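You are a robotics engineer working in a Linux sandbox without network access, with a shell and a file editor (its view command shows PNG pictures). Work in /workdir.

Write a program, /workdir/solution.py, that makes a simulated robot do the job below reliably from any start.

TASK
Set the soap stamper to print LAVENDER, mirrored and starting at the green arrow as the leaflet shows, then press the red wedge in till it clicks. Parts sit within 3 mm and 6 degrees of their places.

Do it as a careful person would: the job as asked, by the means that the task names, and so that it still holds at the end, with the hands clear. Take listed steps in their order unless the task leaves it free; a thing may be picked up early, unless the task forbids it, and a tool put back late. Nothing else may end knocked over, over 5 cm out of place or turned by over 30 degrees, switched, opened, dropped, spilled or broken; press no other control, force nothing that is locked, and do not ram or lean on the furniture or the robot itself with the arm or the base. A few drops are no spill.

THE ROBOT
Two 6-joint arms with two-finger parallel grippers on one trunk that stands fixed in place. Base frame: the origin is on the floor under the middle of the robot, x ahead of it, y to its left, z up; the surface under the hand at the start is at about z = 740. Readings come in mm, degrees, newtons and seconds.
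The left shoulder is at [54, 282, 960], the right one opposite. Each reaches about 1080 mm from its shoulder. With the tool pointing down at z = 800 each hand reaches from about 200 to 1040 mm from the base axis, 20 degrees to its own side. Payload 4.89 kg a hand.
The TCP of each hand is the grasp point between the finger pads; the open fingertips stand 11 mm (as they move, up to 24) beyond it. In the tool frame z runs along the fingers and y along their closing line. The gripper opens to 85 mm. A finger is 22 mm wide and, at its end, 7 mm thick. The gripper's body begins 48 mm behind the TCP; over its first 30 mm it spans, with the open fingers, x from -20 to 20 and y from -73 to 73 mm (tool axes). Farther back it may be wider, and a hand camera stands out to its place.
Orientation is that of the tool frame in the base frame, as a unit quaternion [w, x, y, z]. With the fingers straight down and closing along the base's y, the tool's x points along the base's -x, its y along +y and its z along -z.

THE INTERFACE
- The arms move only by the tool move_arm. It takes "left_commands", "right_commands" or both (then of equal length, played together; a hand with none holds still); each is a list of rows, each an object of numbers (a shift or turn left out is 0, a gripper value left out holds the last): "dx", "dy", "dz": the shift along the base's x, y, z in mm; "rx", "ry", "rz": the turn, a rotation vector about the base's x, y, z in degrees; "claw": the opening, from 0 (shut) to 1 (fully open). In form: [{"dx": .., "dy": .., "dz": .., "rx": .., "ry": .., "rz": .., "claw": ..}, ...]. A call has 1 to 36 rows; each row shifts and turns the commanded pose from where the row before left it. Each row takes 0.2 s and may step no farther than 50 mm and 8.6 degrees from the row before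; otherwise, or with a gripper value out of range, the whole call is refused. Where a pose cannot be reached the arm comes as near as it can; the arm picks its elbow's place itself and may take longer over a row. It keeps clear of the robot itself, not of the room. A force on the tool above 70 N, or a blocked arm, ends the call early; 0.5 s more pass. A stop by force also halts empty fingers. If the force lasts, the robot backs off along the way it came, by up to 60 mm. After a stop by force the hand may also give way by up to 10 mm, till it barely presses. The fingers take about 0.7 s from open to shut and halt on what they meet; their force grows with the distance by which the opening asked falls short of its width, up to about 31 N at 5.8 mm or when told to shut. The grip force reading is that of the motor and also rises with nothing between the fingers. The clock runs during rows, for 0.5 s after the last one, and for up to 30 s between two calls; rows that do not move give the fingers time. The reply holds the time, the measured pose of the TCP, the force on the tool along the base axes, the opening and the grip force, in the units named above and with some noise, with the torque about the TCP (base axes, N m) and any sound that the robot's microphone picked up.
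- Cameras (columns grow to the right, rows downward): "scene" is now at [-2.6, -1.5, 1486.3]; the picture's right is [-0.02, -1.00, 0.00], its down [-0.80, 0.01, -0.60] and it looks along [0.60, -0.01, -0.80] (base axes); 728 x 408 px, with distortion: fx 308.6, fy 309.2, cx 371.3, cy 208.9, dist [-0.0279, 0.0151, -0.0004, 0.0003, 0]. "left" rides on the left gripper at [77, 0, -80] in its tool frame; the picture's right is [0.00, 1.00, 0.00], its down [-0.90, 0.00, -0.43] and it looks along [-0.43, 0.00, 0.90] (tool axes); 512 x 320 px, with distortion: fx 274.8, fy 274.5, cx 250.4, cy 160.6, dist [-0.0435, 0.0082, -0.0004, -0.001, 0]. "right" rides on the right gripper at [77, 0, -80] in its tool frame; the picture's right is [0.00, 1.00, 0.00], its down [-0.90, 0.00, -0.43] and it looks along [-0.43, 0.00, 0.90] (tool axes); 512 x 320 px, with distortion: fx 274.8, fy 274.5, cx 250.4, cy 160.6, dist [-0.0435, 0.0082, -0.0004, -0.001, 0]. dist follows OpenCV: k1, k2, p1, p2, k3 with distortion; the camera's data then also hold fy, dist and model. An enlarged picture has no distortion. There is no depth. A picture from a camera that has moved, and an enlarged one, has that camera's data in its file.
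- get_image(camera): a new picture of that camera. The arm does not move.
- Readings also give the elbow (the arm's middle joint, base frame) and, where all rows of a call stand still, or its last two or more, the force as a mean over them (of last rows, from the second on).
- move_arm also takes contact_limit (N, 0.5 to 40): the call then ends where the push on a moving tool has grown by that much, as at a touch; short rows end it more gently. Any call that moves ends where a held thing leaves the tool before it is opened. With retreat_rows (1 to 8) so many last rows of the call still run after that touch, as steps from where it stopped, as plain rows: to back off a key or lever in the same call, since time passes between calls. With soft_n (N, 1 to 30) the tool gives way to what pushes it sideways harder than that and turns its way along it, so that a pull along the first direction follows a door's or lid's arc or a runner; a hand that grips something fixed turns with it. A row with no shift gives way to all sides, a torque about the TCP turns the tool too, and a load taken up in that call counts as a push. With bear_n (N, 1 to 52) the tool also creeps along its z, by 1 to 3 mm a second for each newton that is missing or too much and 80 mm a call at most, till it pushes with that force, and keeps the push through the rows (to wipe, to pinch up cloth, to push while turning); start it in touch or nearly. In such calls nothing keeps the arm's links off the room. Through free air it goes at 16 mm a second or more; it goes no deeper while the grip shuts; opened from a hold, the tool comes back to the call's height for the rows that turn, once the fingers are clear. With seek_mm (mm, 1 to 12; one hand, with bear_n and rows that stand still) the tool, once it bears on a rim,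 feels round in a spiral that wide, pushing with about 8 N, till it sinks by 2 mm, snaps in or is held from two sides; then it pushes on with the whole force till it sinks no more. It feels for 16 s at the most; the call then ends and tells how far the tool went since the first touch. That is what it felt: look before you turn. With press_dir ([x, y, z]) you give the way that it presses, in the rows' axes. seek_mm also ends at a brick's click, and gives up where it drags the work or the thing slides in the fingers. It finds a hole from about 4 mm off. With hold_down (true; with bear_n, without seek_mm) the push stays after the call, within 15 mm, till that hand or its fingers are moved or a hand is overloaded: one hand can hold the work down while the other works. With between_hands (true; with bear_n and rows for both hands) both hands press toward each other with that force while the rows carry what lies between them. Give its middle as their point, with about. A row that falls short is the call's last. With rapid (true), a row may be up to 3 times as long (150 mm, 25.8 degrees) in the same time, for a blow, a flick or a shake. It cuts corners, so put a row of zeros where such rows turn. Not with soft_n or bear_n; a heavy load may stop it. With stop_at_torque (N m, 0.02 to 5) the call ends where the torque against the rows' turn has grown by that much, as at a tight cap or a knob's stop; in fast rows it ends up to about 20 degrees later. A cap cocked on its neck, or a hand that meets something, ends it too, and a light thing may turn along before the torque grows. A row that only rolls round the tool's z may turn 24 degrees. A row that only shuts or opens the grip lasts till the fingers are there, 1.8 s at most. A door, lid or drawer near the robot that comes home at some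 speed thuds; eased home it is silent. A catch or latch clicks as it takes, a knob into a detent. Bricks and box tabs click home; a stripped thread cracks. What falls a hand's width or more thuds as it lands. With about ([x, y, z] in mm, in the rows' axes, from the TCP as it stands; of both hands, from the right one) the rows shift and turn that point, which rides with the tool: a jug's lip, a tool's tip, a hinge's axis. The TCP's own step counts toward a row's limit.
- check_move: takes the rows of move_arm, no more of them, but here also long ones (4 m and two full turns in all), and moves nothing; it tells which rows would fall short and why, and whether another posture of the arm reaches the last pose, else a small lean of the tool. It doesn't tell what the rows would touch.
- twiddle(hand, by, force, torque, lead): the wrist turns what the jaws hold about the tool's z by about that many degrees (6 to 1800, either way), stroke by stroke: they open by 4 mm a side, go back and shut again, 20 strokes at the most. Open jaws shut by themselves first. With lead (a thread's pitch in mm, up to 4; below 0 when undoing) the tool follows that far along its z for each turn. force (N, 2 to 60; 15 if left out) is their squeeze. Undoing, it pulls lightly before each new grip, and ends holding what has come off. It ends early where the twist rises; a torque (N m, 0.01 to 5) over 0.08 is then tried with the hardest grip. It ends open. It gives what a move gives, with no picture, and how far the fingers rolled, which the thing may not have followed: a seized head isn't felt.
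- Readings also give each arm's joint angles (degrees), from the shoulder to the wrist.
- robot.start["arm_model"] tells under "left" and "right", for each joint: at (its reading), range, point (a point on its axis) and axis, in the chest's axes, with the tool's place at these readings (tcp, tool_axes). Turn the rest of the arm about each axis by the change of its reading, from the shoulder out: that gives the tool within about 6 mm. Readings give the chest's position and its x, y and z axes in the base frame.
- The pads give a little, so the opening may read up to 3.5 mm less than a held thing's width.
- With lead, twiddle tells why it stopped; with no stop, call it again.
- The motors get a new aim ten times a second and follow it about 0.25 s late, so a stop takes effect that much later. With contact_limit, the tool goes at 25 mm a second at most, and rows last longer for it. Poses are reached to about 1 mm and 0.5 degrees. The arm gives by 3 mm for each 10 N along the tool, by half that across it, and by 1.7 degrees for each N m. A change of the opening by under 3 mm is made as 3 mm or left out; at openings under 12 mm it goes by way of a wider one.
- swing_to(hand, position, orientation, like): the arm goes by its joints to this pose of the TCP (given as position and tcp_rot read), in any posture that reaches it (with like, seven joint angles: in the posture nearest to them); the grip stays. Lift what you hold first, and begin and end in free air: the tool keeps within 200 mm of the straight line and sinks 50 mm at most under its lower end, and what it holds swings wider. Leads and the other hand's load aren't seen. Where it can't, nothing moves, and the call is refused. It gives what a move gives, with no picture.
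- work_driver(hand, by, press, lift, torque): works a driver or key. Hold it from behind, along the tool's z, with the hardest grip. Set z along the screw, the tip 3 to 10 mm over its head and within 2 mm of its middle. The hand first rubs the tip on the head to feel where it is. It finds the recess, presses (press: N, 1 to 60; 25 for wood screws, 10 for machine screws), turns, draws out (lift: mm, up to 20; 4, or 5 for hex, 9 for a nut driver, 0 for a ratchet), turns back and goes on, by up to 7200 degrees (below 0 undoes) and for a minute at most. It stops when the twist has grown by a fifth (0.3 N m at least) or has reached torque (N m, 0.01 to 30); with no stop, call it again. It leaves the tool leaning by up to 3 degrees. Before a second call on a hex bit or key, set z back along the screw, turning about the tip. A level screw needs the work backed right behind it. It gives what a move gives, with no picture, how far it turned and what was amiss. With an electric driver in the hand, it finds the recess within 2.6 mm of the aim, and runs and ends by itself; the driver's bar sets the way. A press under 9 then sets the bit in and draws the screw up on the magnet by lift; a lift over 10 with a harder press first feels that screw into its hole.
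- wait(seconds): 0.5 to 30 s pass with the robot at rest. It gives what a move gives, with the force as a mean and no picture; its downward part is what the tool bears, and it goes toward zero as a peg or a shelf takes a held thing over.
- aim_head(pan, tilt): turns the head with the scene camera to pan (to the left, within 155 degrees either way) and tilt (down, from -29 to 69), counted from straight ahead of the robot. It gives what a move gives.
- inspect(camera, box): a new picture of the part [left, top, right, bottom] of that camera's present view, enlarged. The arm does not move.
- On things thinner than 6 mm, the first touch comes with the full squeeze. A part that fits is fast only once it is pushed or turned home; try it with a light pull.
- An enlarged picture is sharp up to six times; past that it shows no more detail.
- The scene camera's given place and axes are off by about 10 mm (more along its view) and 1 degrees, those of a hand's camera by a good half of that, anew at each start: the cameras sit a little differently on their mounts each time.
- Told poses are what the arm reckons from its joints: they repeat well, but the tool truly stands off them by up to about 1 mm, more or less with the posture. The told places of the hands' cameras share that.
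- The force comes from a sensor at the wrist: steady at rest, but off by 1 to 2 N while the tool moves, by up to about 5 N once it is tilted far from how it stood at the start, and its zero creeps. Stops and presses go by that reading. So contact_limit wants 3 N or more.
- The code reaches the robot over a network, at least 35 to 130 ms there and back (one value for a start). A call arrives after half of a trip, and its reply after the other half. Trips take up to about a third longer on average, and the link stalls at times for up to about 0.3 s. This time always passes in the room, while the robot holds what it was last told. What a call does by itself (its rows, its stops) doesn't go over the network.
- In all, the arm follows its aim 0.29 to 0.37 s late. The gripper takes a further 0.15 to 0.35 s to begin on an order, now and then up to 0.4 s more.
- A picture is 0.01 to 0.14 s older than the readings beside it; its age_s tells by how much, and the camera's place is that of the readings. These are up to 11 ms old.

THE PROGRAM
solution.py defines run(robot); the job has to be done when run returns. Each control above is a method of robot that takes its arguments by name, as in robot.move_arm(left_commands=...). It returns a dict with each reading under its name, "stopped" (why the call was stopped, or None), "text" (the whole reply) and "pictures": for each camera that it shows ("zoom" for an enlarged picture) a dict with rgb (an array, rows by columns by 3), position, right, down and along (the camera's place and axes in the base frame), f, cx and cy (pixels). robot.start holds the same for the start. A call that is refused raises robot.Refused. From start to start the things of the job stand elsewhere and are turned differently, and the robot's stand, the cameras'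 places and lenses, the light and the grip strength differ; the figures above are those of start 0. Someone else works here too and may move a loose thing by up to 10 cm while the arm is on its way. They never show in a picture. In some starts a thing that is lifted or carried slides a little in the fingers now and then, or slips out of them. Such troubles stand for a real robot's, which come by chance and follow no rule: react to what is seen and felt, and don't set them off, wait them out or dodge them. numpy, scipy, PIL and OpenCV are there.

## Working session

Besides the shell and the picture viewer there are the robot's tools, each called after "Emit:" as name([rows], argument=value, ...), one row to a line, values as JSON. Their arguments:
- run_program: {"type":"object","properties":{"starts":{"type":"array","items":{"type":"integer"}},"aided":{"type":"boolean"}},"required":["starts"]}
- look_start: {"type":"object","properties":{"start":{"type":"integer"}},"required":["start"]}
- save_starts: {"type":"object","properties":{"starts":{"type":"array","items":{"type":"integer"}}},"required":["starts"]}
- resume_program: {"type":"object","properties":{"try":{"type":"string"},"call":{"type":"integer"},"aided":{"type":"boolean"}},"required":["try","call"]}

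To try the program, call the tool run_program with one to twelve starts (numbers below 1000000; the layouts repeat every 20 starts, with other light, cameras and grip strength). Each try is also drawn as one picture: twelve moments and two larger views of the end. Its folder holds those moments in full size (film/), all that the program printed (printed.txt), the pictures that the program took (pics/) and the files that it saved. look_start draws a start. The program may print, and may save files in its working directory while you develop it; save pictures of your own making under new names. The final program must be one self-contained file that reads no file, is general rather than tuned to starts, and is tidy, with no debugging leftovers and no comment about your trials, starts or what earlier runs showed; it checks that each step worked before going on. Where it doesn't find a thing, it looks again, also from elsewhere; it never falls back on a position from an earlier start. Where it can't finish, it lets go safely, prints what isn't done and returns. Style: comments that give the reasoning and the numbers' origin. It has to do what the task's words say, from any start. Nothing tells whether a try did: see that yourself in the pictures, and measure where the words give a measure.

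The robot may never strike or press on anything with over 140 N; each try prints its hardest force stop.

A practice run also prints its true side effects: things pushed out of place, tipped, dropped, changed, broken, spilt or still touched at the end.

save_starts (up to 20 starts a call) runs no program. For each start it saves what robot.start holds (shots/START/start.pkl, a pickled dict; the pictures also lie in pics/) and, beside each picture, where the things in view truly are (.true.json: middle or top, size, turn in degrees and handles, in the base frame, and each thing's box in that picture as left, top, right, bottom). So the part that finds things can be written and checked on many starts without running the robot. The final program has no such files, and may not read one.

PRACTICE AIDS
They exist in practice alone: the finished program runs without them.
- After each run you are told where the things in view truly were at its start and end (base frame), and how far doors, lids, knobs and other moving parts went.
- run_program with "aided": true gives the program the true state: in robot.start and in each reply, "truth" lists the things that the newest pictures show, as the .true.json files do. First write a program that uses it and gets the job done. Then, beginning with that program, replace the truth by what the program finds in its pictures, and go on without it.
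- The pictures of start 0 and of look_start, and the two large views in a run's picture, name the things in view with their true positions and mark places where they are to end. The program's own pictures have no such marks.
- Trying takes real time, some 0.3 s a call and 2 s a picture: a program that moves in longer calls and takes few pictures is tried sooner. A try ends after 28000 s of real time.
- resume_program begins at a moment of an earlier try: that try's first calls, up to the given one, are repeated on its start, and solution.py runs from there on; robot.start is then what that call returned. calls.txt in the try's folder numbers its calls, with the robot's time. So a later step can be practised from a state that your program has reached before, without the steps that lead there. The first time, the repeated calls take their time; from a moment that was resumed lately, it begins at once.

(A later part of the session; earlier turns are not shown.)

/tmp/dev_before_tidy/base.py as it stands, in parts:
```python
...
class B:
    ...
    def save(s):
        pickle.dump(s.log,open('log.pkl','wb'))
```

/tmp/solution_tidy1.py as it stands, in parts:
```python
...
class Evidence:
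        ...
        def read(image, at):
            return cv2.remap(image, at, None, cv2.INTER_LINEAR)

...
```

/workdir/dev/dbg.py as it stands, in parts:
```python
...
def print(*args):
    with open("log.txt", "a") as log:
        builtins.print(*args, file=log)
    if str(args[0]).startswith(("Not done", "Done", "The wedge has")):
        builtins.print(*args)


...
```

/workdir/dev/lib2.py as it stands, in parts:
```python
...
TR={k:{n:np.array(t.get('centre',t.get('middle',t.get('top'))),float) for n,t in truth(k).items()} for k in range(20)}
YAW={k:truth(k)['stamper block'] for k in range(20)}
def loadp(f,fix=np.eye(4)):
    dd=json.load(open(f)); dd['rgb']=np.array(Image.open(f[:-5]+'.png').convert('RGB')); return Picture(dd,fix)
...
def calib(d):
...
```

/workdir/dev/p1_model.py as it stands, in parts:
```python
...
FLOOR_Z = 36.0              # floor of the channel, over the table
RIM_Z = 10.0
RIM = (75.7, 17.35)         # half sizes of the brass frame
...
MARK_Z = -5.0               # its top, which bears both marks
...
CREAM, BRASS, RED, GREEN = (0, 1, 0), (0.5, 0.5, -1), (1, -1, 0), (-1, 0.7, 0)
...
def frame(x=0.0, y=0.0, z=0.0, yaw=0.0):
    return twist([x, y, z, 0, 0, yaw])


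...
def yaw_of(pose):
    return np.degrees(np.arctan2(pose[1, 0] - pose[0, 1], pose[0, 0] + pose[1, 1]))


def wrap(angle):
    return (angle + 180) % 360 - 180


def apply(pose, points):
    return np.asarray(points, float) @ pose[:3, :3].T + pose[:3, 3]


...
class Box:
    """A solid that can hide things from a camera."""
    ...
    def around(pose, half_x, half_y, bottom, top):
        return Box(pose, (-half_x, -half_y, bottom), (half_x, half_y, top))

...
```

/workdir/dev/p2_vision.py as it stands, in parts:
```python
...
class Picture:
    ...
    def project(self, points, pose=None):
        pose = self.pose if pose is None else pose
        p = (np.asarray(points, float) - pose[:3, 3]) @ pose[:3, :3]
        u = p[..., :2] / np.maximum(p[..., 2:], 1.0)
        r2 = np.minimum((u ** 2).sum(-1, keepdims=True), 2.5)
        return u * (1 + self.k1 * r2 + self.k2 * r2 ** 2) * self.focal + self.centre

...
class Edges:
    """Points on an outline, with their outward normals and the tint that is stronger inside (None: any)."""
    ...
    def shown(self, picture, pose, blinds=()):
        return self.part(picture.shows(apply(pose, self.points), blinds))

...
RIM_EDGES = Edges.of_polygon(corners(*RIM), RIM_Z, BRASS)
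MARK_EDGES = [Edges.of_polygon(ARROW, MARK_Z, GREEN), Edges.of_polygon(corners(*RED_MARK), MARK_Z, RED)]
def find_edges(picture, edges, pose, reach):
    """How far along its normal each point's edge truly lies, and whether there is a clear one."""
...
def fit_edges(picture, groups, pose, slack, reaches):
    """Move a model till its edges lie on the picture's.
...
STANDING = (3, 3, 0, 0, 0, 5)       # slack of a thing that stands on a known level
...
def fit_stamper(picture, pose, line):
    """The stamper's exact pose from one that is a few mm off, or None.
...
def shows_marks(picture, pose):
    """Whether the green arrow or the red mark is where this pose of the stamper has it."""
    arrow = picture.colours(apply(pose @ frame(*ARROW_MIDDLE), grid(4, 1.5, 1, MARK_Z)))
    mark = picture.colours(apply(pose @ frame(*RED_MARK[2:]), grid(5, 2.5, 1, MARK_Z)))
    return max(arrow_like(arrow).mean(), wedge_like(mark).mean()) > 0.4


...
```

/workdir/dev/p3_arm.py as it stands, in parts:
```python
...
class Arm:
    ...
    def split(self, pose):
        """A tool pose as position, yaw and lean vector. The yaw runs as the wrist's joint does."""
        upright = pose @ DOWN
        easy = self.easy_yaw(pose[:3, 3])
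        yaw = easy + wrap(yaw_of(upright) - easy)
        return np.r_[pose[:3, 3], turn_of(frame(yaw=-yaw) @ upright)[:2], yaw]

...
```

```bash
cd /workdir && sed -n 1,300p dev/p4_job.py
```

```text
# ------------------------------------------------------------------ the job

# The fingers are 22 mm wide and a block only 15, so they take it off centre, toward the open
# end of the line: their edge then stays 3 mm short of the neighbour.
GRIP_SHIFT = 6.5
GRIP_OPENING = 34.0         # 7 mm of air beside the block, and more to the next row of the case
ENTRY_GAP = 2.2             # a letter goes down this far from its neighbour, then slides up to it
MOST_PRESS = 40.0           # push fits take up to 30 N
MOST_STEPS = 80             # the job has 10 steps; the rest is for what goes wrong
MOST_IN_VAIN = 6            # steps in a row that may fail for another reason than a slip
AROUND = 140.0              # half size of a search: a thing is moved by up to 100 mm, or rolls about as far
# To stand up a lying block, the tool swings from the first lean to the second. It ends with
# the camera on the low side, so that lean is the smaller one.
TURN_LEANS = (55.0, -35.0)


class Block:
    """A letter or the wedge. While it is ready, it stands at pose, where its arm can grip it."""

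    def __init__(self, kind, pose, arm, ready=True):
        self.kind, self.pose, self.arm, self.ready = kind, pose, arm, ready
        self.place = None       # its pose in the stamper's frame, once it is set

    @property
    def middle(self):
        return middle_of(self.kind, self.pose)

    def stands_at(self, pose):
        """N and the wedge are the same when turned by half, so they keep the way round that they had."""
        if self.kind in ("N", WEDGE) and pose[:3, 0] @ self.pose[:3, 0] < 0:
            pose = pose @ frame(yaw=180)
        self.pose, self.ready = pose, True


def grip_pose(block, flipped):
    """The tool's pose on a standing block. The camera is on the open side of the line unless flipped."""
    return block @ tool((-GRIP_SHIFT, 0, GRIP_Z + TIP), 180 * flipped)


def lowest_tips(grip, width, opening, solids):
    """How far down the fingertips can go at this upright grip, and then shut from opening to width."""
    def highest(half_x, inner, outer):
        strip = grid(half_x, (outer - inner) / 2, 1)
        points = np.concatenate([apply(grip @ frame(y=side * (inner + outer) / 2), strip) for side in (1, -1)])
        return max(solid.top_under(points).max() for solid in solids)

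    # The margins are about 2 mm. From 32 mm over their tips, the fingers' links stand out by 35 mm.
    return max(highest(FINGER[0] + 1.5, width / 2 + 2, opening / 2 + FINGER[1] + 2) + 2,
               highest(20, width / 2 + 2, opening / 2 + 35) - 30)


def attempt(step, *arguments):
    """Run a step. Gives the trouble that it met, or None."""
    try:
        step(*arguments)
    except Trouble as trouble:
        print("Trouble:", trouble)
        return trouble
    return None


class Job:
    def __init__(self, robot):
        self.robot = robot
        self.arms = [Arm(robot, "left"), Arm(robot, "right")]
        self.stamper = None     # its pose as last seen
        self.line = []          # the blocks that are set, from the arrow on
        self.stock = []         # the others
        self.locked = False     # the wedge has clicked
        self.checked = False    # and a last look has shown every block in its place

    def take_turn(self, arm):
        """Both arms work at the stamper, so one moves at a time and the other waits aside."""
        for other in self.arms:
            if other is not arm:
                other.park()

    def next_kind(self):
        return LINE[len(self.line)] if len(self.line) < len(LINE) else None

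    def line_layout(self):
        return [(block.kind, block.place) for block in self.line]

    def block_boxes(self, but=None):
        """The blocks whose places are known."""
        return ([box_of(b.kind, b.pose, 1.5) for b in self.stock if b.ready and b is not but]
                + [box_of(b.kind, self.stamper @ b.place, 0.5) for b in self.line])

    def solids(self, block):
        """All that the fingers could meet round a block."""
        return [Box.around(frame(z=block.arm.table), 2000, 2000, -1, 0), *stamper_solids(self.stamper),
                *(Box.around(arm.case, *CASE[:2], 0, CASE[2]) for arm in self.arms), *self.block_boxes(but=block)]

    # ---- finding things

    def head_pictures(self):
        """The first picture, then new ones with the arms out of the way and the head turned."""
        yield Picture(self.robot.start["pictures"]["scene"])
        for pan in (0, 15, -15):
            for arm in self.arms:
                arm.park()
            self.robot.aim_head(pan=pan, tilt=52)       # down at the middle of the reach
            yield Picture(self.robot.get_image(camera="scene")["pictures"]["scene"])

    def view(self, arm, point, half, distance, lean, turn=0.0):
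        """Go and look at the square of that half size round point, with the wrist turned by that much."""
        aim = point.copy()
        if all(other.case is not None for other in self.arms):      # keep off the leaflet behind the cases
            aim[0] = min(aim[0], max(other.case[0, 3] for other in self.arms) + 40)
        arm.travel(arm.view_pose(aim, arm.easy_yaw(aim) + turn, lean, distance), opening=FULL_OPENING)
        return arm.look(square(point, half))

    def find_both_cases(self):
        """Find the cases roughly with the head's camera, and read them with the hands'."""
        ahead = np.array([600, 0, TABLE_Z])         # the middle of what both arms reach
        for picture in self.head_pictures():
            for arm, place in zip(self.arms, find_cases(picture, ahead, 520) or ()):
                if arm.case is None:
                    attempt(self.read_case, arm, place)
            if all(arm.case is not None for arm in self.arms):
                return
        raise Trouble("the two type cases weren't found")

    def survey(self):
        """Find both cases, and then the stamper between them: with the hand that is there, or else the other."""
        self.find_both_cases()
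        between = np.mean([arm.case[:3, 3] for arm in self.arms], axis=0)
        if attempt(self.find_stamper, self.arms[1], between):
            self.find_stamper(self.arms[0], between)

    def read_case(self, arm, guess):
        """Calibrate the arm's camera on the letters of the case near guess, and add its blocks to the stock."""
        self.take_turn(arm)
        middle = np.r_[guess[:2], arm.table + POCKET_Z + GLYPH_Z]
        picture = self.view(arm, middle, 130, 300, STEEP_LEAN)
        letters = find_letters(picture, middle, 170, arm.table + POCKET_Z, ANY_LEVEL)
        # The case's letters are the largest group: from a middle pocket, the farthest one is 66 mm away.
        letters = max(([other for other in letters if norm((other[1] - pose)[:2, 3]) < 80]
                       for _, pose in letters), key=len, default=[])
        if len(letters) < 3:
            raise Trouble(f"there are no letters at {middle.round()}")
        middle = np.mean([pose[:3, 3] for _, pose in letters], axis=0)
        pictures = arm.calibrate(letters)
        found = find_standing(pictures, middle, 80, [arm.table + POCKET_Z])
        usual = next((pose for kind, pose in found if kind not in ("N", WEDGE)), None)
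        if usual is None:
            raise Trouble("the letters can't be read")
        blocks = [Block(kind, usual, arm) for kind, _ in found]     # all stand the same way round
        for block, (_, pose) in zip(blocks, found):
            block.stands_at(pose)
        places = apply(inv(usual), [block.pose[:3, 3] for block in blocks])
        arm.case = at_height(usual @ frame(*(places.min(0) + places.max(0)) / 2), arm.table)
        self.stock += blocks
        print(f"The {arm.side} case holds", *(block.kind for block in blocks))

    def find_stamper(self, arm, guess):
        """Find the stamper round guess: from high up, then from close by. If need be, from other sides too."""
        self.take_turn(arm)
        middle = np.r_[guess[:2], arm.table + FLOOR_Z]
        for turn in (0, 60, -60):
            for rough in find_stampers(self.view(arm, middle, 200, 350, 0, turn), middle, 160)[:2]:
                picture = self.view(arm, rough[:3, 3], 105, 220, STEEP_LEAN, turn)
                for closer in find_stampers(picture, rough[:3, 3], 100)[:1]:
                    pose = fit_stamper(picture, closer, self.line_layout())
                    if pose is not None and shows_marks(picture, pose):     # only they tell the ends apart
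                        self.stamper = pose
                        return
        raise Trouble("the stamper isn't to be seen")

    def see_stamper(self, arm, blinds=()):
        """Measure the stamper from where the hand is now. Gives the picture, or None if it isn't there."""
        picture = arm.look(Box.around(self.stamper, RIM[0] + 5, BASE[1], MARK_Z, GLYPH_Z).corners())
        picture.blinds += blinds
        pose = fit_stamper(picture, self.stamper, self.line_layout())
        if pose is None:
            return None
        self.stamper = pose
        return picture

    def see_held(self, block, held):
        """The block's pose in the tool's frame. If that can't be made out, it stays held, and touch will tell."""
        arm = block.arm
        picture = arm.look(box_of(block.kind, arm.pose @ held, 8).corners())
        picture.blinds = [box_of(other.kind, self.stamper @ other.place, 1.5) for other in self.line]
        pose = fit_held(picture, block.kind, arm.pose @ held)
        return held if pose is None else inv(arm.pose) @ pose

    # ---- setting a block

    def entry(self):
        """Where the next block enters the channel, in the stamper's frame."""
        edge = self.line[-1].place[0, 3] - BLOCK[0] / 2 if self.line else CHANNEL[0]
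        if self.next_kind() == WEDGE:
            return frame((edge - CHANNEL[0]) / 2)       # the middle of the gap that is left
        return frame(edge - ENTRY_GAP - BLOCK[0] / 2)

    def pick(self, block, flipped):
        """Grip a standing block and lift it. Gives its pose in the tool's frame."""
        arm, kind = block.arm, block.kind
        over = frame(z=top_of(kind) - GRIP_Z + 5)       # fingertips 5 mm over the block's top
        arm.travel(over @ grip_pose(block.pose, flipped), opening=GRIP_OPENING)
        picture = arm.look(box_of(kind, block.pose, 12).corners())
        pose = block.pose
        if kind != WEDGE:
            score, letter, read = read_letter(picture, [pose @ frame(yaw=turn) for turn in (-6, 0, 6)], 6)
            pose = read if score > GOOD_MATCH and letter == kind else pose
        pose = fit_block(picture, kind, pose, alone=True)
        if pose is None:
            raise Trouble(f"{kind} isn't where it was")
        block.pose, grip = pose, grip_pose(pose, flipped)
        arm.settle(over @ grip, grip[:3, 1])
        if arm.shift((0, 0, grip[2, 3] - arm.position[2]), 3, TOUCH):
            raise Trouble(f"the fingers met something on their way down to {kind}")
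        pose = fit_block(arm.look(box_of(kind, pose, 12).corners()), kind, pose, alone=True)
        held = inv(arm.pose) @ (block.pose if pose is None else pose)
        arm.grip(BLOCK[1] - 1, BLOCK[1])
        arm.shift((0, 0, 9), 3)         # slowly out of the pocket, which is 5 mm deep
        arm.rise_to(arm.safe_z)
        return self.see_held(block, held)

    def bring(self, block, held, flipped):
        """Carry the block to the stamper, and measure that. Gives the block's pose in the tool's frame."""
        arm = block.arm
        # The block hides what lies beyond it, so a camera on the open side goes past the entry to see the line.
        for past, higher in ((0, 0), (-25, 40)) if flipped else ((45, 0), (70, 40)):
            arm.go(self.stamper @ self.entry() @ frame(past, 0, CLEAR_Z - FLOOR_Z + higher) @ inv(held), step=25)
            held = self.see_held(block, held)
            if self.see_stamper(arm, [box_of(block.kind, arm.pose @ held, 2)]):
                return held
        raise Trouble("the stamper isn't where it was")

    def insert(self, block, held):
        """Seat the block in the channel, slide it up to its neighbour and let go."""
        arm, kind = block.arm, block.kind

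        def foot():
            return (inv(self.stamper) @ arm.pose @ held)[:3, 3]

        arm.go(self.stamper @ self.entry() @ frame(z=CLEAR_Z - FLOOR_Z) @ inv(held))
        if arm.shift((0, 0, RIM_Z + 3 - foot()[2]), 3, TOUCH):
            raise Trouble(f"{kind} met something over the channel")
        held = self.see_held(block, held)           # a last look, 3 mm over the rim
        if apply(inv(held), [(-FINGER[0], 0, TIP), (FINGER[0], 0, TIP)])[:, 2].min() < RIM_Z + 0.5:
            raise Trouble(f"{kind} sits so deep in the fingers that they would meet the rim")
        arm.settle(self.stamper @ self.entry() @ frame(z=RIM_Z + 3) @ inv(held), self.stamper[:3, 1])
        touched = arm.shift((0, 0, -foot()[2] - 6), 1, TOUCH)       # aimed 6 mm too deep: the floor stops it
        # A block that is caught on the rim stays 8 mm up. The wedge stays 2 to 3 mm up until it is pressed.
        seated = 6 if kind == WEDGE else 3.5
        if foot()[2] > seated:
            held = self.see_held(block, held)       # it may only have slid in the fingers
        if not touched or foot()[2] > seated:
            raise Trouble(f"{kind} didn't reach the channel's floor")
        if kind != WEDGE:
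            # Just off the floor, and a little too far: the arm gives, and the line ends up tight.
            arm.shift((0, 0, 0.7))
            arm.shift((slot_x(len(self.line)) + 1.2 - foot()[0]) * self.stamper[:3, 0], 0.5, TOUCH)
        block.pose = self.stamper @ frame(foot()[0])
        arm.set_opening(BLOCK[1] + 10)
        arm.shift((0, 0, 20))

    def check_line(self, arm, new=None):
        """Measure the line from above. The new block joins it if it is seen in its place.

        Gives the blocks of the line that two views don't show in their places.
        """
        expected = [(block, block.place) for block in self.line]
        if new is not None:
            expected.append((new, self.entry() @ frame(ENTRY_GAP * (new.kind != WEDGE))))
        yaw = yaw_of(self.stamper)
        yaw += 180 * round(wrap(arm.easy_yaw(self.stamper[:3, 3]) - yaw) / 180)
        seen = None
        for lean, distance in ((STEEP_LEAN, 200), (0, 240)):
            arm.travel(arm.view_pose(apply(self.stamper, (0, 0, RIM_Z)), yaw, lean, distance), opening=FULL_OPENING)
            picture = self.see_stamper(arm, [box_of(new.kind, self.stamper @ expected[-1][1], 2)] if new else [])
            if picture is None:
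                continue
            seen = seen or set()
            for block, place in expected:
                pose = fit_block(picture, block.kind, self.stamper @ place)
                if pose is None:
                    continue
                # Up to 3 mm along the line are closed up by the next block. Across it, the channel
                # leaves a seated block 0.4 mm and 3 degrees of play; the rest is for measuring.
                found = inv(self.stamper) @ pose
                if abs(found[0, 3] - place[0, 3]) < 3 and abs(found[1, 3]) < 1.5 and abs(yaw_of(found)) < 4.5:
                    block.place = found
                    seen.add(block)
            if len(seen) == len(expected):
                break
        if seen is None:
            raise Trouble("the stamper isn't where it was")
        if new in seen:
            self.stock.remove(new)
            self.line.append(new)
            print(f"{new.kind} is set")
        return [block for block in self.line if block not in seen]

    def trim_line(self, arm):
        """After a mishap, count the blocks at the line's open end as lost if they are out of place."""
        unseen = self.check_line(arm)
```

```bash
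cd /workdir && sed -n 300,570p dev/p4_job.py; cat dev/t36.py
```

```text
        unseen = self.check_line(arm)
        while self.line and self.line[-1] in unseen:
            block = self.line.pop()
            block.pose = self.stamper @ block.place
            self.stock.append(block)

    def set_block(self, block):
        arm = block.arm
        self.take_turn(arm)
        block.ready, arm.heard = False, ""
        # Of the two ways to grip it, take the one that keeps the wrist's last joint further from its stop.
        places = (block.pose, self.stamper)
        flipped = max((False, True), key=lambda way: min(arm.roll_left(grip_pose(pose, way)) for pose in places))
        held = self.pick(block, flipped)
        held = self.bring(block, held, flipped)
        self.insert(block, held)
        self.check_line(arm, block)
        if block not in self.line:
            raise Trouble(f"{block.kind} isn't in its place")

    def press_wedge(self):
        """Press on the wedge with shut fingertips, 1 mm (about 2.4 N) at a time, till it clicks."""
        wedge = self.line[-1]
        arm = wedge.arm
        self.take_turn(arm)
        flipped = max((False, True), key=lambda way: arm.roll_left(grip_pose(self.stamper, way)))

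        def over(height):
            """Off centre, like the grip, to stay clear of the last letter, which stands higher."""
            return self.stamper @ tool((wedge.place[0, 3] - GRIP_SHIFT, 0, WEDGE_SIZE[2] + TIP + height), 180 * flipped)

        def clicked():
            return "snap" in arm.heard or "click" in arm.heard

        arm.travel(over(35), opening=FULL_OPENING)
        if not self.see_stamper(arm):
            self.find_stamper(arm, self.stamper[:3, 3])
            arm.travel(over(35))
        arm.set_opening(0)
        arm.go(over(12), step=5, limit=TOUCH)
        idle = arm.force[2]
        on_wedge = arm.shift((0, 0, -17), 1, TOUCH) and abs(arm.position[2] - over(0)[2, 3]) < 8
        for _ in range(24):         # enough for MOST_PRESS and the wedge's way
            if not on_wedge or clicked() or arm.force[2] - idle > MOST_PRESS:
                break
            arm.play([row((0, 0, -1)), row(), row()])       # rows at rest give a steady force
        self.locked = clicked()
        arm.shift((0, 0, 30))
        if not self.locked:
            self.trim_line(arm)
            raise Trouble("the wedge didn't click")

    # ---- getting back a block that fell or was moved

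    def restock(self, arm, pictures, middle, half):
        """Give each block that is seen standing outside the line to the nearest one of its kind in the stock."""
        found = (find_standing(pictures, middle, half, arm.table + np.array([POCKET_Z, 0, CASE[2]]))
                 + find_standing(pictures, self.stamper[:3, 3], RIM[0], [self.stamper[2, 3]]))
        found = [(kind, pose) for kind, pose in found
                 if all(norm((pose - self.stamper @ block.place)[:2, 3]) > BLOCK[0] / 2 for block in self.line)]
        pairs = [(norm(pose[:3, 3] - block.pose[:3, 3]), i, block)
                 for i, (kind, pose) in enumerate(found) for block in self.stock if block.kind == kind]
        taken = set()
        for _, i, block in sorted(pairs, key=lambda pair: pair[:2]):
            if not taken & {i, block}:
                taken |= {i, block}
                before = block.pose
                block.stands_at(found[i][1])
                if block.kind not in LINE:      # a spare letter stays in its pocket, so it shows how its case moved
                    block.arm.case = block.pose @ inv(before) @ block.arm.case
        self.stock += [Block(kind, pose, arm) for i, (kind, pose) in enumerate(found) if i not in taken]

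    def search(self, block):
        """Find a block, however it lies: round its last place, or else along the way that it was carried."""
        arm, kind = block.arm, block.kind

        def on_table(point):
            return np.r_[point[:2], arm.table + CASE[2]], AROUND

        # Brass on brass shows only from close by, so the channel is gone over in three parts.
        areas = [on_table(block.middle), *((apply(self.stamper, (x, 0, RIM_Z)), 35) for x in (0, -50, 50)),
                 on_table(arm.case[:3, 3]), on_table(self.stamper[:3, 3]), on_table(self.bench(block))]
        for middle, size in areas:
            for half in (size, 25):     # the second round is a close look at the best guess
                pictures = [self.view(arm, middle, half, 300, 0, turn) for turn in (120, 0, -120)]
                self.restock(arm, pictures, middle, half)
                if block.ready:
                    return
                views = [Evidence(picture, kind, self.stamper, self.block_boxes()) for picture in pictures]
                pose, score = find_stray(views, kind, middle, half, self.solids(block))
                middle = middle_of(kind, pose)
            if score > GOOD_STRAY:
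                block.pose = pose
                return
        raise Trouble(f"{kind} isn't to be found")

    def bench(self, block):
        """A free spot of the table in front of the arm's case, with room for the hand to lean."""
        arm, solids = block.arm, self.solids(block)
        spots = [arm.case[:3, 3] + (x, y * arm.outward, 0) for x, y in ((-150, 70), (-240, 70), (-230, -80))]
        return min(spots, key=lambda spot: max(solid.top_under(spot + grid(70, 70, 5)).max() for solid in solids))

    @staticmethod
    def lower(block):
        """Set the held block down under the hand: briskly till the fingertips are 30 mm up, then slowly."""
        arm = block.arm
        tips = apply(arm.pose, (0, 0, TIP))
        if not arm.shift((0, 0, min(0, arm.table + 30 - tips[2])), 3, TOUCH):
            arm.shift((0, 0, -32), 1, TOUCH)
        block.pose = frame(*tips[:2], arm.table, yaw_of(block.pose))
        arm.set_opening(arm.width + 20)
        arm.shift(-35 * arm.pose[:3, 2])

    def put_on_bench(self, block, turn=0.0):
        """Set the held block down on the free spot, turned by that much, or as far as the wrist can."""
        arm = block.arm
        goal = tool((*self.bench(block)[:2], arm.safe_z), arm.split(arm.pose)[5] + turn)
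        while arm.roll_left(goal) < 8:
            goal = goal @ frame(yaw=5)
        arm.travel(goal)
        self.lower(block)

    def plan_grip(self, block):
        """The upright grip that gets deepest on a block that lies anyhow: tool pose and opening."""
        arm, size, middle = block.arm, size_of(block.kind), block.middle
        solids = self.solids(block)
        top = middle[2] + (abs(block.pose[2, :3]) * size / 2).max()
        plans = []
        for axis, air, aside in itertools.product(range(3), (8, 4), (0, 4, -4, 8, -8, 12, -12)):
            x, y, slope = block.pose[:3, axis]
            if abs(slope) > 0.75:       # these faces look more up and down than sideways
                continue
            width = abs(np.array([x, y, 0]) @ block.pose[:3, :3]) @ size / np.hypot(x, y)
            yaw = np.degrees(np.arctan2(-x, y))
            grip = tool(middle, yaw + 180 * round(wrap(arm.easy_yaw(middle) - yaw) / 180)) @ frame(aside)
            tips = max(middle[2] - 6, lowest_tips(grip, width, width + 2 * air, solids))
            # Depth counts most; then square faces, the middle of the block and air beside it.
            worth = min(top - tips, 11) - 12 * abs(slope) - 0.3 * abs(aside) + 0.3 * air
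            plans.append((worth, at_height(grip, tips + TIP), width + 2 * air))
        return max(plans, key=lambda plan: plan[0])[1:]

    @staticmethod
    def rising_side(block):
        """The level direction on a lying block that a quarter turn has to bring uppermost."""
        axes = block.pose[:3, :3].T
        if abs(axes[2, 2]) < 0.7:
            side = axes[2]
        else:       # on its head it needs two turns, and any side will do
            side = min((*axes[:2], *-axes[:2]), key=lambda axis: axis[1] * block.arm.outward)
        return side * (1, 1, 0) / norm(side[:2])

    def move_to_bench(self, block):
        """Take a block as it lies and lay it on the free spot, with its face toward the table's middle."""
        arm = block.arm
        grip, opening = self.plan_grip(block)
        arm.travel(frame(z=22) @ grip, opening=opening)
        if arm.shift((0, 0, grip[2, 3] - arm.position[2]), 1.5, TOUCH):
            arm.shift((0, 0, 1.5))      # just off what was touched; that may be deep enough
        arm.grip(WEDGE_SIZE[0], GLYPH_Z + 4)
        arm.shift((0, 0, 12), 3)
        x, y, _ = self.rising_side(block)
        upright = block.pose[2, 2] > 0.7
        self.put_on_bench(block, 0 if upright else -90 * arm.outward - np.degrees(np.arctan2(y, x)))

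    def turn_up(self, block):
        """Give a block that lies flat on the free spot a quarter turn about the fingers' closing line."""
        arm, size, side = block.arm, size_of(block.kind), self.rising_side(block)
        length, width = (abs(way @ block.pose[:3, :3]) @ size for way in (side, np.cross(side, (0, 0, 1))))
        # At either lean, the fingertips' lower corner has to stay 2.5 mm over the table.
        first, second = (FINGER[0] * abs(np.sin(np.radians(lean))) + 2.5 for lean in TURN_LEANS)
        tips = block.middle + max(0, second - length / 2) * side
        tips[2] = max(tips[2], arm.table + first)
        yaw = np.degrees(np.arctan2(side[1], side[0]))
        grip, turned = (tool(tips, yaw, lean) @ frame(z=-TIP) for lean in TURN_LEANS)
        arm.travel(grip @ frame(z=-35), opening=width + 20)
        if arm.shift(grip[:3, 3] - arm.position, 2, TOUCH):
            raise Trouble(f"the fingers met something on their way to {block.kind}")
        arm.grip(width - 1, width + 1)
        arm.shift((0, 0, 35), 5)        # more than the block's longest side
        arm.go(frame(z=35) @ turned)
        self.lower(block)

    def recover(self, block):
        """Get a block that isn't ready to stand where it can be gripped, unless it is in the line after all."""
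        if block.arm.holding:
            self.put_on_bench(block)
        arm = block.arm = min(self.arms, key=lambda arm: norm(arm.case[:3, 3] - block.middle))
        self.find_stamper(arm, self.stamper[:3, 3])
        self.check_line(arm, block if block.kind == self.next_kind() else None)
        if block in self.line:
            return
        for _ in range(6):          # on its head, it is moved, turned, turned again and seen standing; two to spare
            self.search(block)
            if block.ready:
                tips = lowest_tips(grip_pose(block.pose, False), BLOCK[1], GRIP_OPENING, self.solids(block))
                if tips <= block.pose[2, 3] + GRIP_Z:
                    self.trim_line(arm)
                    return
                block.ready = False     # it stands, but too close to something for the usual grip
            flat = abs(block.pose[2, :3]).max() > 0.95 and block.pose[2, 2] < 0.7
            if (flat and norm((block.middle - self.bench(block))[:2]) < 40
                    and self.rising_side(block)[1] * arm.outward < -0.8):
                self.turn_up(block)
            else:
                self.move_to_bench(block)
        raise Trouble(f"{block.kind} won't stand")

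    # ---- the whole

    def next_block(self):
        """A lost block comes first, since it may lie in the way; then the next one of the line."""
        # A block may have been found anew, and then it isn't missed any more.
        needed, ready = LINE[len(self.line):], [block.kind for block in self.stock if block.ready]
        self.stock = [b for b in self.stock if b.ready or ready.count(b.kind) < needed.count(b.kind)]
        blocks = [b for b in self.stock if not b.ready] + [b for b in self.stock if b.kind == needed[0]]
        if blocks:
            return blocks[0]
        # It has never been seen, so it is searched for at the case that had fewer blocks.
        arm = min(self.arms, key=lambda arm: sum(block.arm is arm for block in self.stock + self.line))
        self.stock.append(Block(needed[0], arm.case, arm, ready=False))
        return self.stock[-1]

    def advance(self):
        """Do what is next: get back a lost block, set the next one, or lock the line."""
        if self.next_kind() is None:
            self.press_wedge()
            return
        block = self.next_block()
        try:
            (self.set_block if block.ready else self.recover)(block)
        except Dropped:
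            block.pose = frame(*block.arm.position[:2], block.arm.table, yaw_of(block.pose))
            raise

    def work(self):
        """Find the things, set and lock the line, and take a last look at it."""
        self.survey()
        in_vain = 0
        for _ in range(MOST_STEPS):
            trouble = attempt(self.advance)
            in_vain = 0 if trouble is None or isinstance(trouble, Dropped) else in_vain + 1
            if self.locked or in_vain == MOST_IN_VAIN:
                break
        if self.locked:
            self.checked = not self.check_line(self.line[-1].arm)

    def finish(self):
        """Put down what is still held, take the hands away and tell how the job stands."""
        for block in self.stock:
            if block.arm.holding and not block.ready:
                attempt(self.put_on_bench, block)
        for arm in self.arms:
            attempt(arm.park)
        if self.next_kind():
            print("Not done: still to be set are", *LINE[len(self.line):])
        elif not self.locked:
            print("Not done: the wedge isn't pressed home")
        elif not self.checked:
            print("The wedge has clicked, but a last look didn't show all blocks in their places")
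        else:
            print(f"Done: the line reads {WORD}, and the wedge has clicked")


def run(robot):
    job = Job(robot)
    attempt(job.work)
    job.finish()
exec(open('/workdir/dev/lib2.py').read())
src=open('/workdir/dev/p2_vision.py').read(); src=src[src.index('def fit_stamper'):src.index('def shows_marks')]
exec(src.replace("        if support > best_support:","        LOG.append((round(float(good[across].mean()),2),round(float(good[~across].mean()),2),round(float(norm((fitted-TRUE[0])[:2,3])),1),[round(float((c&(abs(s)<0.5)).mean()),2) for s,c in found]))\n        if support > best_support:"))
LOG=[]; TRUE=[None]
def one(d):
    k=int(d.split('start')[1])%20; c=TR[k]; cal=calib(d)
    if cal is None or cal[2]>0.5 or d.endswith('2018'): return []
    fix,table,_=cal; fz=table+FLOOR_Z
    true=TRUE[0]=frame(*c['stamper block'][:2],fz,YAW[k]['yaw'])
    p=loadp(sorted(glob.glob(d+'/pics/*_zoom.json'))[13],fix); c_=find_stampers(p,true[:3,3]+(6,-5,0),100)
    LOG.clear(); fit=fit_stamper(p,c_[0],[])
    return [(max(min(l[:2]) for l in LOG),d[5:],round(float(norm((c_[0]-true)[:2,3])),1),list(LOG))]
if __name__=='__main__':
    ds=sorted(glob.glob('runs/01[6-9]_*')+glob.glob('runs/02[3-6]_*'))
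    with Pool(2) as P: R=sorted(sum(P.map(one,ds,1),[]))
    print([r[0] for r in R])
    for r in R[:4]: print(r)
```

```bash
cd /workdir && cat dev/lib2.py && cat > dev/t37.py <<'EOF'
exec(open('/workdir/dev/lib2.py').read())
src=open('/workdir/dev/p2_vision.py').read(); src=src[src.index('def fit_stamper'):src.index('def shows_marks')]
exec(src.replace("        if support > best_support:","        LOG.append((round(float(good[across].mean()),2),round(float(good[~across].mean()),2),round(float(norm((fitted-TRUE[0])[:2,3])),1),round(abs(wrap(yaw_of(fitted)-yaw_of(TRUE[0])))),bool(shows_marks(picture,fitted))))\n        if support > best_support:"))
LOG=[]; TRUE=[None]
def one(d):
    k=int(d.split('start')[1])%20; c=TR[k]; cal=calib(d)
    if cal is None or cal[2]>0.5 or d.endswith('2018'): return []
    fix,table,_=cal; fz=table+FLOOR_Z
    true=TRUE[0]=frame(*c['stamper block'][:2],fz,YAW[k]['yaw'])
    p=loadp(sorted(glob.glob(d+'/pics/*_zoom.json'))[13],fix)
    LOG.clear(); fit=fit_stamper(p,true,[])
    if fit is not None: true=TRUE[0]=fit
    for off in (frame(16),frame(-16),frame(30),frame(0,7),frame(0,-7),frame(yaw=180),frame(3,14,0,5),frame(-50,0)):
        fit_stamper(p,true@off,[])
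    return [(l,d[5:]) for l in LOG]
if __name__=='__main__':
    ds=sorted(glob.glob('runs/01[6-9]_*')+glob.glob('runs/02[3-6]_*'))
    with Pool(2) as P: R=sum(P.map(one,ds,1),[])
    T=sorted(r for r in R if r[0][2]<0.8 and r[0][3]<3); F=sorted((r for r in R if not(r[0][2]<0.8 and r[0][3]<3)),key=lambda r:-min(r[0][:2]))
    print(len(T),len(F))
    print('true lowest'); [print(r) for r in T[:12]]
    print('true lowest along'); [print(r) for r in sorted(T,key=lambda r:r[0][1])[:5]]
    print('false highest'); [print(r) for r in F[:25]]
EOF
time OMP_NUM_THREADS=1 python3 dev/t37.py
```

```text
exec(open('/workdir/dev/lib.py').read())
import os,sys
from multiprocessing import Pool
def truth(k):
    out={}
    for d in sorted(glob.glob('/workdir/shots/*')):
        if int(d.split('/')[-1])%20!=k%20: continue
        for f in glob.glob(d+'/pics/*.true.json'):
            T=json.load(open(f)); T=T if isinstance(T,list) else [v for v in T.values() if isinstance(v,list)][0]
            out.update({t['name']:t for t in T})
    return out
TR={k:{n:np.array(t.get('centre',t.get('middle',t.get('top'))),float) for n,t in truth(k).items()} for k in range(20)}
YAW={k:truth(k)['stamper block'] for k in range(20)}
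def loadp(f,fix=np.eye(4)):
    dd=json.load(open(f)); dd['rgb']=np.array(Image.open(f[:-5]+'.png').convert('RGB')); return Picture(dd,fix)
def heads():
    seen=set()
    for f in sorted(glob.glob('/workdir/shots/*/pics/000_scene.json')+glob.glob('/workdir/runs/0[12]*/pics/*_scene.json')):
        k=int(re.search(r'(\d+)/pics',f)[1]); key=(k,f.split('/')[-1])
        if key in seen or ('runs/02' in f and int(f.split('/')[3][:3]) in (20,21,22,27,28,29)): continue
        seen.add(key); yield k,f
def zooms(d):
    out=[]
    for f in sorted(glob.glob(d+'/pics/*_zoom.json')):
        dd=json.load(open(f)); dd['rgb']=np.array(Image.open(f[:-5]+'.png').convert('RGB')); out.append(dd)
        if len(out)==12: break
    return out
def replay(z):
    p0=Picture(z[0]); table=740.
    t=(table+POCKET_Z+GLYPH_Z-p0.eye[2])/p0.pose[2,2]; middle=p0.eye+t*p0.pose[:3,2]
    letters=find_letters(p0,middle,170,table+POCKET_Z,ANY_LEVEL)
    letters = max(([o for o in letters if norm(o[1][:3, 3] - pose[:3, 3]) < 2 * CASE[1]] for _, pose in letters), key=len, default=[])
    places=np.array([(*pose[:2, 3], table + POCKET_Z + GLYPH_Z) for _, pose in letters]); middle=(places.min(0)+places.max(0))/2
    pictures=[Picture(d) for d in z[1:6]]
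    for slack in (ANY_LEVEL, STANDING):
        views=[]
        for picture in pictures:
            for letter,pose in find_letters(picture,middle,75,table+POCKET_Z,slack):
                seen=apply(pose,(0,0,GLYPH_Z)); i=norm((places-seen)[:,:2],axis=1).argmin()
                if letters[i][0]==letter: views.append((picture,i,picture.project(seen)))
        fix,h,miss=solve_camera(views,places); table=h-GLYPH_Z-POCKET_Z
        for p in pictures: p.pose=p.told@fix
    return dict(pictures=[p.__dict__ for p in pictures[::-1]],middle=middle,table=table,n0=len(letters),n=len(views),miss=miss,fix=fix)
def head(a):
    k,f=a; c=TR[k%20]; pair=find_cases(loadp(f),np.array([600,0,740.]),520)
    return (k,999 if pair is None else max(norm((q-c[n])[:2]) for q,n in zip(pair,('left type case','right type case'))))
def calib(d):
    f=f'/tmp/cases/{d.split("/")[-1]}.fix'
    if not os.path.exists(f):
        z=zooms(d)
        try: r=replay(z[6:]); r=(r['fix'],r['table'],r['miss'])
        except Exception as e: r=None
        pickle.dump(r,open(f,'wb'))
    return pickle.load(open(f,'rb'))
110 1950
true lowest
((0.53, 0.92, 0.7, 0, True), '025_start1000')
((0.64, 0.96, 0.1, 0, True), '025_start1001')
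((0.67, 0.97, 0.0, 0, True), '025_start1001')
((0.67, 0.97, 0.6, 0, True), '025_start1004')
((0.68, 0.97, 0.1, 0, True), '025_start1001')
((0.69, 0.97, 0.0, 0, True), '025_start1001')
((0.7, 0.87, 0.1, 0, True), '018_start1')
((0.7, 0.88, 0.0, 0, True), '018_start1')
((0.7, 0.88, 0.1, 0, True), '018_start1')
((0.7, 0.88, 0.1, 0, True), '018_start1')
((0.71, 0.88, 0.0, 0, True), '017_start1')
((0.71, 0.88, 0.0, 0, True), '017_start1')
true lowest along
((0.74, 0.77, 0.3, 0, True), '025_start1010')
((0.77, 0.77, 0.0, 0, True), '025_start1010')
((0.77, 0.77, 0.0, 0, True), '025_start1010')
((0.74, 0.78, 0.1, 0, True), '025_start1010')
((0.73, 0.84, 0.0, 0, True), '023_start218')
false highest
((0.99, 1.0, 1.1, 0, True), '025_start1007')
((0.96, 1.0, 1.5, 0, True), '017_start7')
((0.96, 1.0, 2.2, 0, True), '023_start227')
((0.96, 1.0, 1.1, 0, True), '026_start2019')
((0.97, 0.95, 1.4, 0, True), '016_start23')
((0.94, 0.99, 1.6, 0, True), '026_start2027')
((0.94, 0.98, 1.5, 0, True), '026_start2035')
((0.96, 0.93, 1.7, 0, True), '016_start35')
((0.92, 0.99, 1.7, 0, True), '018_start19')
((0.95, 0.92, 1.6, 0, True), '023_start244')
((0.92, 1.0, 1.8, 0, True), '025_start1011')
((0.92, 1.0, 1.3, 0, True), '026_start2031')
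((0.92, 0.91, 1.0, 0, True), '016_start36')
((0.91, 0.99, 1.8, 0, True), '018_start18')
((0.91, 1.0, 1.0, 0, True), '023_start210')
((0.91, 1.0, 1.8, 0, True), '023_start251')
((0.91, 0.98, 2.0, 0, True), '024_start59')
((0.91, 0.93, 1.0, 0, True), '025_start1003')
((0.91, 1.0, 1.8, 0, True), '025_start1006')
((0.91, 0.94, 2.3, 0, True), '026_start2012')
((0.9, 0.99, 1.5, 0, True), '017_start18')
((0.9, 0.98, 1.8, 0, True), '017_start4')
((0.9, 0.97, 0.9, 0, True), '025_start1009')
((0.9, 0.97, 1.6, 0, True), '026_start2022')
((0.89, 1.0, 1.7, 0, True), '019_start6')
real	0m42.420s
user	1m22.056s
sys	0m0.213s
```

```bash
cd /workdir && sed -i 's/    if fit is not None: true=TRUE\[0\]=fit/    if fit is not None: true=TRUE[0]=fit\n    else: print("none",d)\n    LOG.clear()/' dev/t37.py && time OMP_NUM_THREADS=1 python3 dev/t37.py
```

```text
none runs/024_start46
none runs/025_start1008
104 1836
true lowest
((0.53, 0.92, 0.7, 0, True), '025_start1000')
((0.64, 0.96, 0.1, 0, True), '025_start1001')
((0.67, 0.97, 0.0, 0, True), '025_start1001')
((0.67, 0.97, 0.6, 0, True), '025_start1004')
((0.68, 0.97, 0.1, 0, True), '025_start1001')
((0.69, 0.97, 0.0, 0, True), '025_start1001')
((0.7, 0.87, 0.1, 0, True), '018_start1')
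((0.7, 0.88, 0.0, 0, True), '018_start1')
((0.7, 0.88, 0.1, 0, True), '018_start1')
((0.7, 0.88, 0.1, 0, True), '018_start1')
((0.71, 0.88, 0.0, 0, True), '017_start1')
((0.71, 0.88, 0.0, 0, True), '017_start1')
true lowest along
((0.74, 0.77, 0.3, 0, True), '025_start1010')
((0.77, 0.77, 0.0, 0, True), '025_start1010')
((0.77, 0.77, 0.0, 0, True), '025_start1010')
((0.74, 0.78, 0.1, 0, True), '025_start1010')
((0.73, 0.84, 0.0, 0, True), '023_start218')
false highest
((0.68, 0.94, 1.8, 0, True), '024_start46')
((0.67, 0.94, 1.8, 0, True), '024_start46')
((0.66, 0.94, 1.8, 0, True), '024_start46')
((0.65, 0.92, 0.9, 0, True), '025_start1008')
((0.65, 0.92, 0.9, 0, True), '025_start1008')
((0.65, 0.92, 1.0, 0, True), '025_start1008')
((0.65, 0.92, 0.9, 0, True), '025_start1008')
((0.64, 0.92, 0.9, 0, True), '025_start1008')
((0.63, 0.92, 1.0, 0, True), '025_start1008')
((0.62, 0.96, 0.8, 0, True), '026_start2022')
((0.53, 0.88, 0.1, 180, False), '016_start35')
((0.53, 0.96, 0.0, 180, False), '025_start1007')
((0.53, 0.96, 0.0, 180, False), '025_start1007')
((0.52, 0.89, 0.1, 180, False), '016_start35')
((0.52, 0.89, 0.1, 180, False), '016_start35')
((0.52, 0.96, 0.0, 180, False), '025_start1007')
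((0.51, 0.95, 0.1, 180, False), '026_start2019')
((0.51, 0.95, 0.1, 180, False), '026_start2019')
((0.51, 0.95, 0.1, 180, False), '026_start2019')
((0.5, 0.96, 0.0, 180, False), '017_start7')
((0.5, 0.96, 0.0, 180, False), '017_start7')
((0.5, 0.96, 0.0, 180, False), '017_start7')
((0.5, 0.96, 0.0, 180, False), '023_start227')
((0.5, 0.88, 0.1, 180, False), '023_start244')
((0.5, 0.88, 0.1, 180, False), '023_start244')
real	0m40.342s
user	1m18.380s
sys	0m0.180s
```

```bash
cd /workdir && cat >> dev/t37.py <<'EOF'
    print('false, right way, >2.5mm'); [print(r) for r in [r for r in F if r[0][3]<90 and r[0][2]>2.5][:12]]
    print('false, wrong way, marks'); [print(r) for r in [r for r in F if r[0][3]>90 and r[0][4]][:5]]
    print('near misses'); print(sorted(r[0][:3] for r in F if r[0][3]<90 and r[0][2]<=2.5))
EOF
time OMP_NUM_THREADS=1 python3 dev/t37.py | sed -n '/false, right/,$p'
cat > dev/t38.py <<'EOF'
exec(open('/workdir/dev/lib2.py').read())
ims=[]
for d in ('runs/024_start46','runs/025_start1008','runs/025_start1001','runs/025_start1000'):
    k=int(d.split('start')[1])%20; c=TR[k]; fix,table,_=calib(d); fz=table+FLOOR_Z
    true=frame(*c['stamper block'][:2],fz,YAW[k]['yaw'])
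    p=loadp(sorted(glob.glob(d+'/pics/*_zoom.json'))[13],fix)
    pose=true
    brass = Box.around(pose, RIM[0] + 0.5, RIM[1] + 0.5, MARK_Z, RIM_Z)
    groups = [RIM_EDGES.shown(p, pose, [])]+[edges.shown(p, pose, [brass]) for edges in MARK_EDGES]
    groups = [edges for edges in groups if len(edges.points)]
    fine = [Edges(edges.points, edges.normals, None) if edges.tint == BRASS else edges for edges in groups]
    fitted, _ = fit_edges(p, groups, pose, STANDING, (3.5, 2))
    fitted, _ = fit_edges(p, fine, fitted, (3, 3, 0.5, 0, 0, 3), (1.2, 0.7))
    im=cv2.resize(p.rgb.astype(np.uint8),None,fx=2,fy=2,interpolation=cv2.INTER_CUBIC)
    for e in fine:
        s,cl=find_edges(p,e,fitted,1.0)
        for u,g in zip(p.project(apply(fitted,e.points)),cl&(abs(s)<0.5)):
            cv2.circle(im,tuple(np.round(2*u+0.5).astype(int).tolist()),1,(0,255,0) if g else (255,0,255),-1)
        for n in sorted({tuple(x.round(2)) for x in e.normals}):
            m=(e.normals.round(2)==n).all(1); print(d[5:],e.tint,n,m.sum(),cl[m].mean().round(2),np.median(s[m]).round(2))
    ims.append(im)
print([i.shape for i in ims])
Image.fromarray(np.vstack([np.hstack(ims[:2]),np.hstack(ims[2:])])).save('/tmp/o.png')
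EOF
python3 dev/t38.py
```

```text
false, right way, >2.5mm
((0.49, 0.49, 5.8, 0, False), '026_start2019')
((0.48, 0.48, 7.2, 0, False), '016_start36')
((0.54, 0.48, 5.7, 0, False), '017_start4')
((0.48, 0.49, 6.0, 0, False), '024_start59')
((0.48, 0.48, 6.0, 0, False), '025_start1004')
((0.53, 0.48, 5.7, 0, False), '026_start2016')
((0.53, 0.48, 5.7, 0, False), '026_start2016')
((0.48, 0.48, 5.9, 0, False), '026_start2016')
((0.49, 0.48, 5.9, 0, False), '026_start2019')
((0.47, 0.49, 7.2, 0, False), '016_start36')
((0.47, 0.48, 7.2, 0, False), '016_start36')
((0.5, 0.47, 5.9, 0, False), '017_start4')
false, wrong way, marks
near misses
[(0.3, 0.18, 2.4), (0.3, 0.94, 1.3), (0.46, 0.96, 0.8), (0.62, 0.96, 0.8), (0.63, 0.92, 1.0), (0.64, 0.92, 0.9), (0.65, 0.92, 0.9), (0.65, 0.92, 0.9), (0.65, 0.92, 0.9), (0.65, 0.92, 1.0), (0.66, 0.94, 1.8), (0.67, 0.94, 1.8), (0.68, 0.94, 1.8)]
024_start46 None (np.float64(-1.0), np.float64(-0.0), np.float64(0.0)) 34 0.94 -0.03
024_start46 None (np.float64(0.0), np.float64(-1.0), np.float64(0.0)) 151 0.98 -0.02
024_start46 None (np.float64(0.0), np.float64(1.0), np.float64(0.0)) 151 0.91 -0.03
024_start46 None (np.float64(1.0), np.float64(-0.0), np.float64(0.0)) 34 0.06 0.2
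024_start46 (-1, 0.7, 0) (np.float64(-0.24), np.float64(-0.97), np.float64(0.0)) 22 0.91 -0.19
024_start46 (-1, 0.7, 0) (np.float64(-0.24), np.float64(0.97), np.float64(0.0)) 11 0.73 0.1
024_start46 (-1, 0.7, 0) (np.float64(1.0), np.float64(-0.0), np.float64(0.0)) 8 1.0 0.02
024_start46 (1, -1, 0) (np.float64(-1.0), np.float64(-0.0), np.float64(0.0)) 8 1.0 0.1
024_start46 (1, -1, 0) (np.float64(0.0), np.float64(-1.0), np.float64(0.0)) 14 1.0 0.06
024_start46 (1, -1, 0) (np.float64(1.0), np.float64(-0.0), np.float64(0.0)) 8 1.0 -0.06
025_start1008 None (np.float64(-1.0), np.float64(-0.0), np.float64(0.0)) 34 0.24 -0.02
025_start1008 None (np.float64(0.0), np.float64(-1.0), np.float64(0.0)) 151 0.99 0.03
025_start1008 None (np.float64(0.0), np.float64(1.0), np.float64(0.0)) 151 0.95 -0.01
025_start1008 None (np.float64(1.0), np.float64(-0.0), np.float64(0.0)) 34 1.0 -0.0
025_start1008 (-1, 0.7, 0) (np.float64(-0.24), np.float64(-0.97), np.float64(0.0)) 22 0.91 -0.17
025_start1008 (-1, 0.7, 0) (np.float64(-0.24), np.float64(0.97), np.float64(0.0)) 22 0.86 0.12
025_start1008 (-1, 0.7, 0) (np.float64(1.0), np.float64(-0.0), np.float64(0.0)) 11 1.0 -0.09
025_start1008 (1, -1, 0) (np.float64(-1.0), np.float64(-0.0), np.float64(0.0)) 9 0.11 -0.15
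025_start1008 (1, -1, 0) (np.float64(0.0), np.float64(-1.0), np.float64(0.0)) 14 0.71 -0.05
025_start1008 (1, -1, 0) (np.float64(0.0), np.float64(1.0), np.float64(0.0)) 14 0.0 -0.19
025_start1008 (1, -1, 0) (np.float64(1.0), np.float64(-0.0), np.float64(0.0)) 9 0.0 -0.13
025_start1001 None (np.float64(-1.0), np.float64(-0.0), np.float64(0.0)) 34 1.0 -0.11
025_start1001 None (np.float64(0.0), np.float64(-1.0), np.float64(0.0)) 151 0.94 0.03
025_start1001 None (np.float64(0.0), np.float64(1.0), np.float64(0.0)) 151 1.0 0.06
025_start1001 None (np.float64(1.0), np.float64(-0.0), np.float64(0.0)) 34 0.09 -0.01
025_start1001 (-1, 0.7, 0) (np.float64(-0.24), np.float64(-0.97), np.float64(0.0)) 22 0.82 0.04
025_start1001 (-1, 0.7, 0) (np.float64(-0.24), np.float64(0.97), np.float64(0.0)) 22 0.77 -0.08
025_start1001 (-1, 0.7, 0) (np.float64(1.0), np.float64(-0.0), np.float64(0.0)) 11 0.82 -0.2
025_start1001 (1, -1, 0) (np.float64(-1.0), np.float64(-0.0), np.float64(0.0)) 9 0.89 0.13
025_start1001 (1, -1, 0) (np.float64(0.0), np.float64(-1.0), np.float64(0.0)) 14 1.0 0.14
025_start1001 (1, -1, 0) (np.float64(0.0), np.float64(1.0), np.float64(0.0)) 14 0.86 -0.09
025_start1001 (1, -1, 0) (np.float64(1.0), np.float64(-0.0), np.float64(0.0)) 9 0.89 -0.22
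025_start1000 None (np.float64(-1.0), np.float64(-0.0), np.float64(0.0)) 34 0.65 -0.06
025_start1000 None (np.float64(0.0), np.float64(-1.0), np.float64(0.0)) 151 0.85 0.01
025_start1000 None (np.float64(0.0), np.float64(1.0), np.float64(0.0)) 151 1.0 -0.0
025_start1000 None (np.float64(1.0), np.float64(-0.0), np.float64(0.0)) 34 0.82 -0.0
025_start1000 (-1, 0.7, 0) (np.float64(-0.24), np.float64(-0.97), np.float64(0.0)) 22 0.91 -0.19
025_start1000 (-1, 0.7, 0) (np.float64(-0.24), np.float64(0.97), np.float64(0.0)) 12 0.83 0.22
025_start1000 (-1, 0.7, 0) (np.float64(1.0), np.float64(-0.0), np.float64(0.0)) 9 1.0 0.02
025_start1000 (1, -1, 0) (np.float64(-1.0), np.float64(-0.0), np.float64(0.0)) 8 0.75 -0.0
025_start1000 (1, -1, 0) (np.float64(0.0), np.float64(-1.0), np.float64(0.0)) 14 1.0 0.0
025_start1000 (1, -1, 0) (np.float64(1.0), np.float64(-0.0), np.float64(0.0)) 8 0.88 -0.11
[(640, 1024, 3), (640, 1024, 3), (640, 1024, 3), (640, 1024, 3)]
real	0m40.724s
user	1m19.489s
sys	0m0.148s
```

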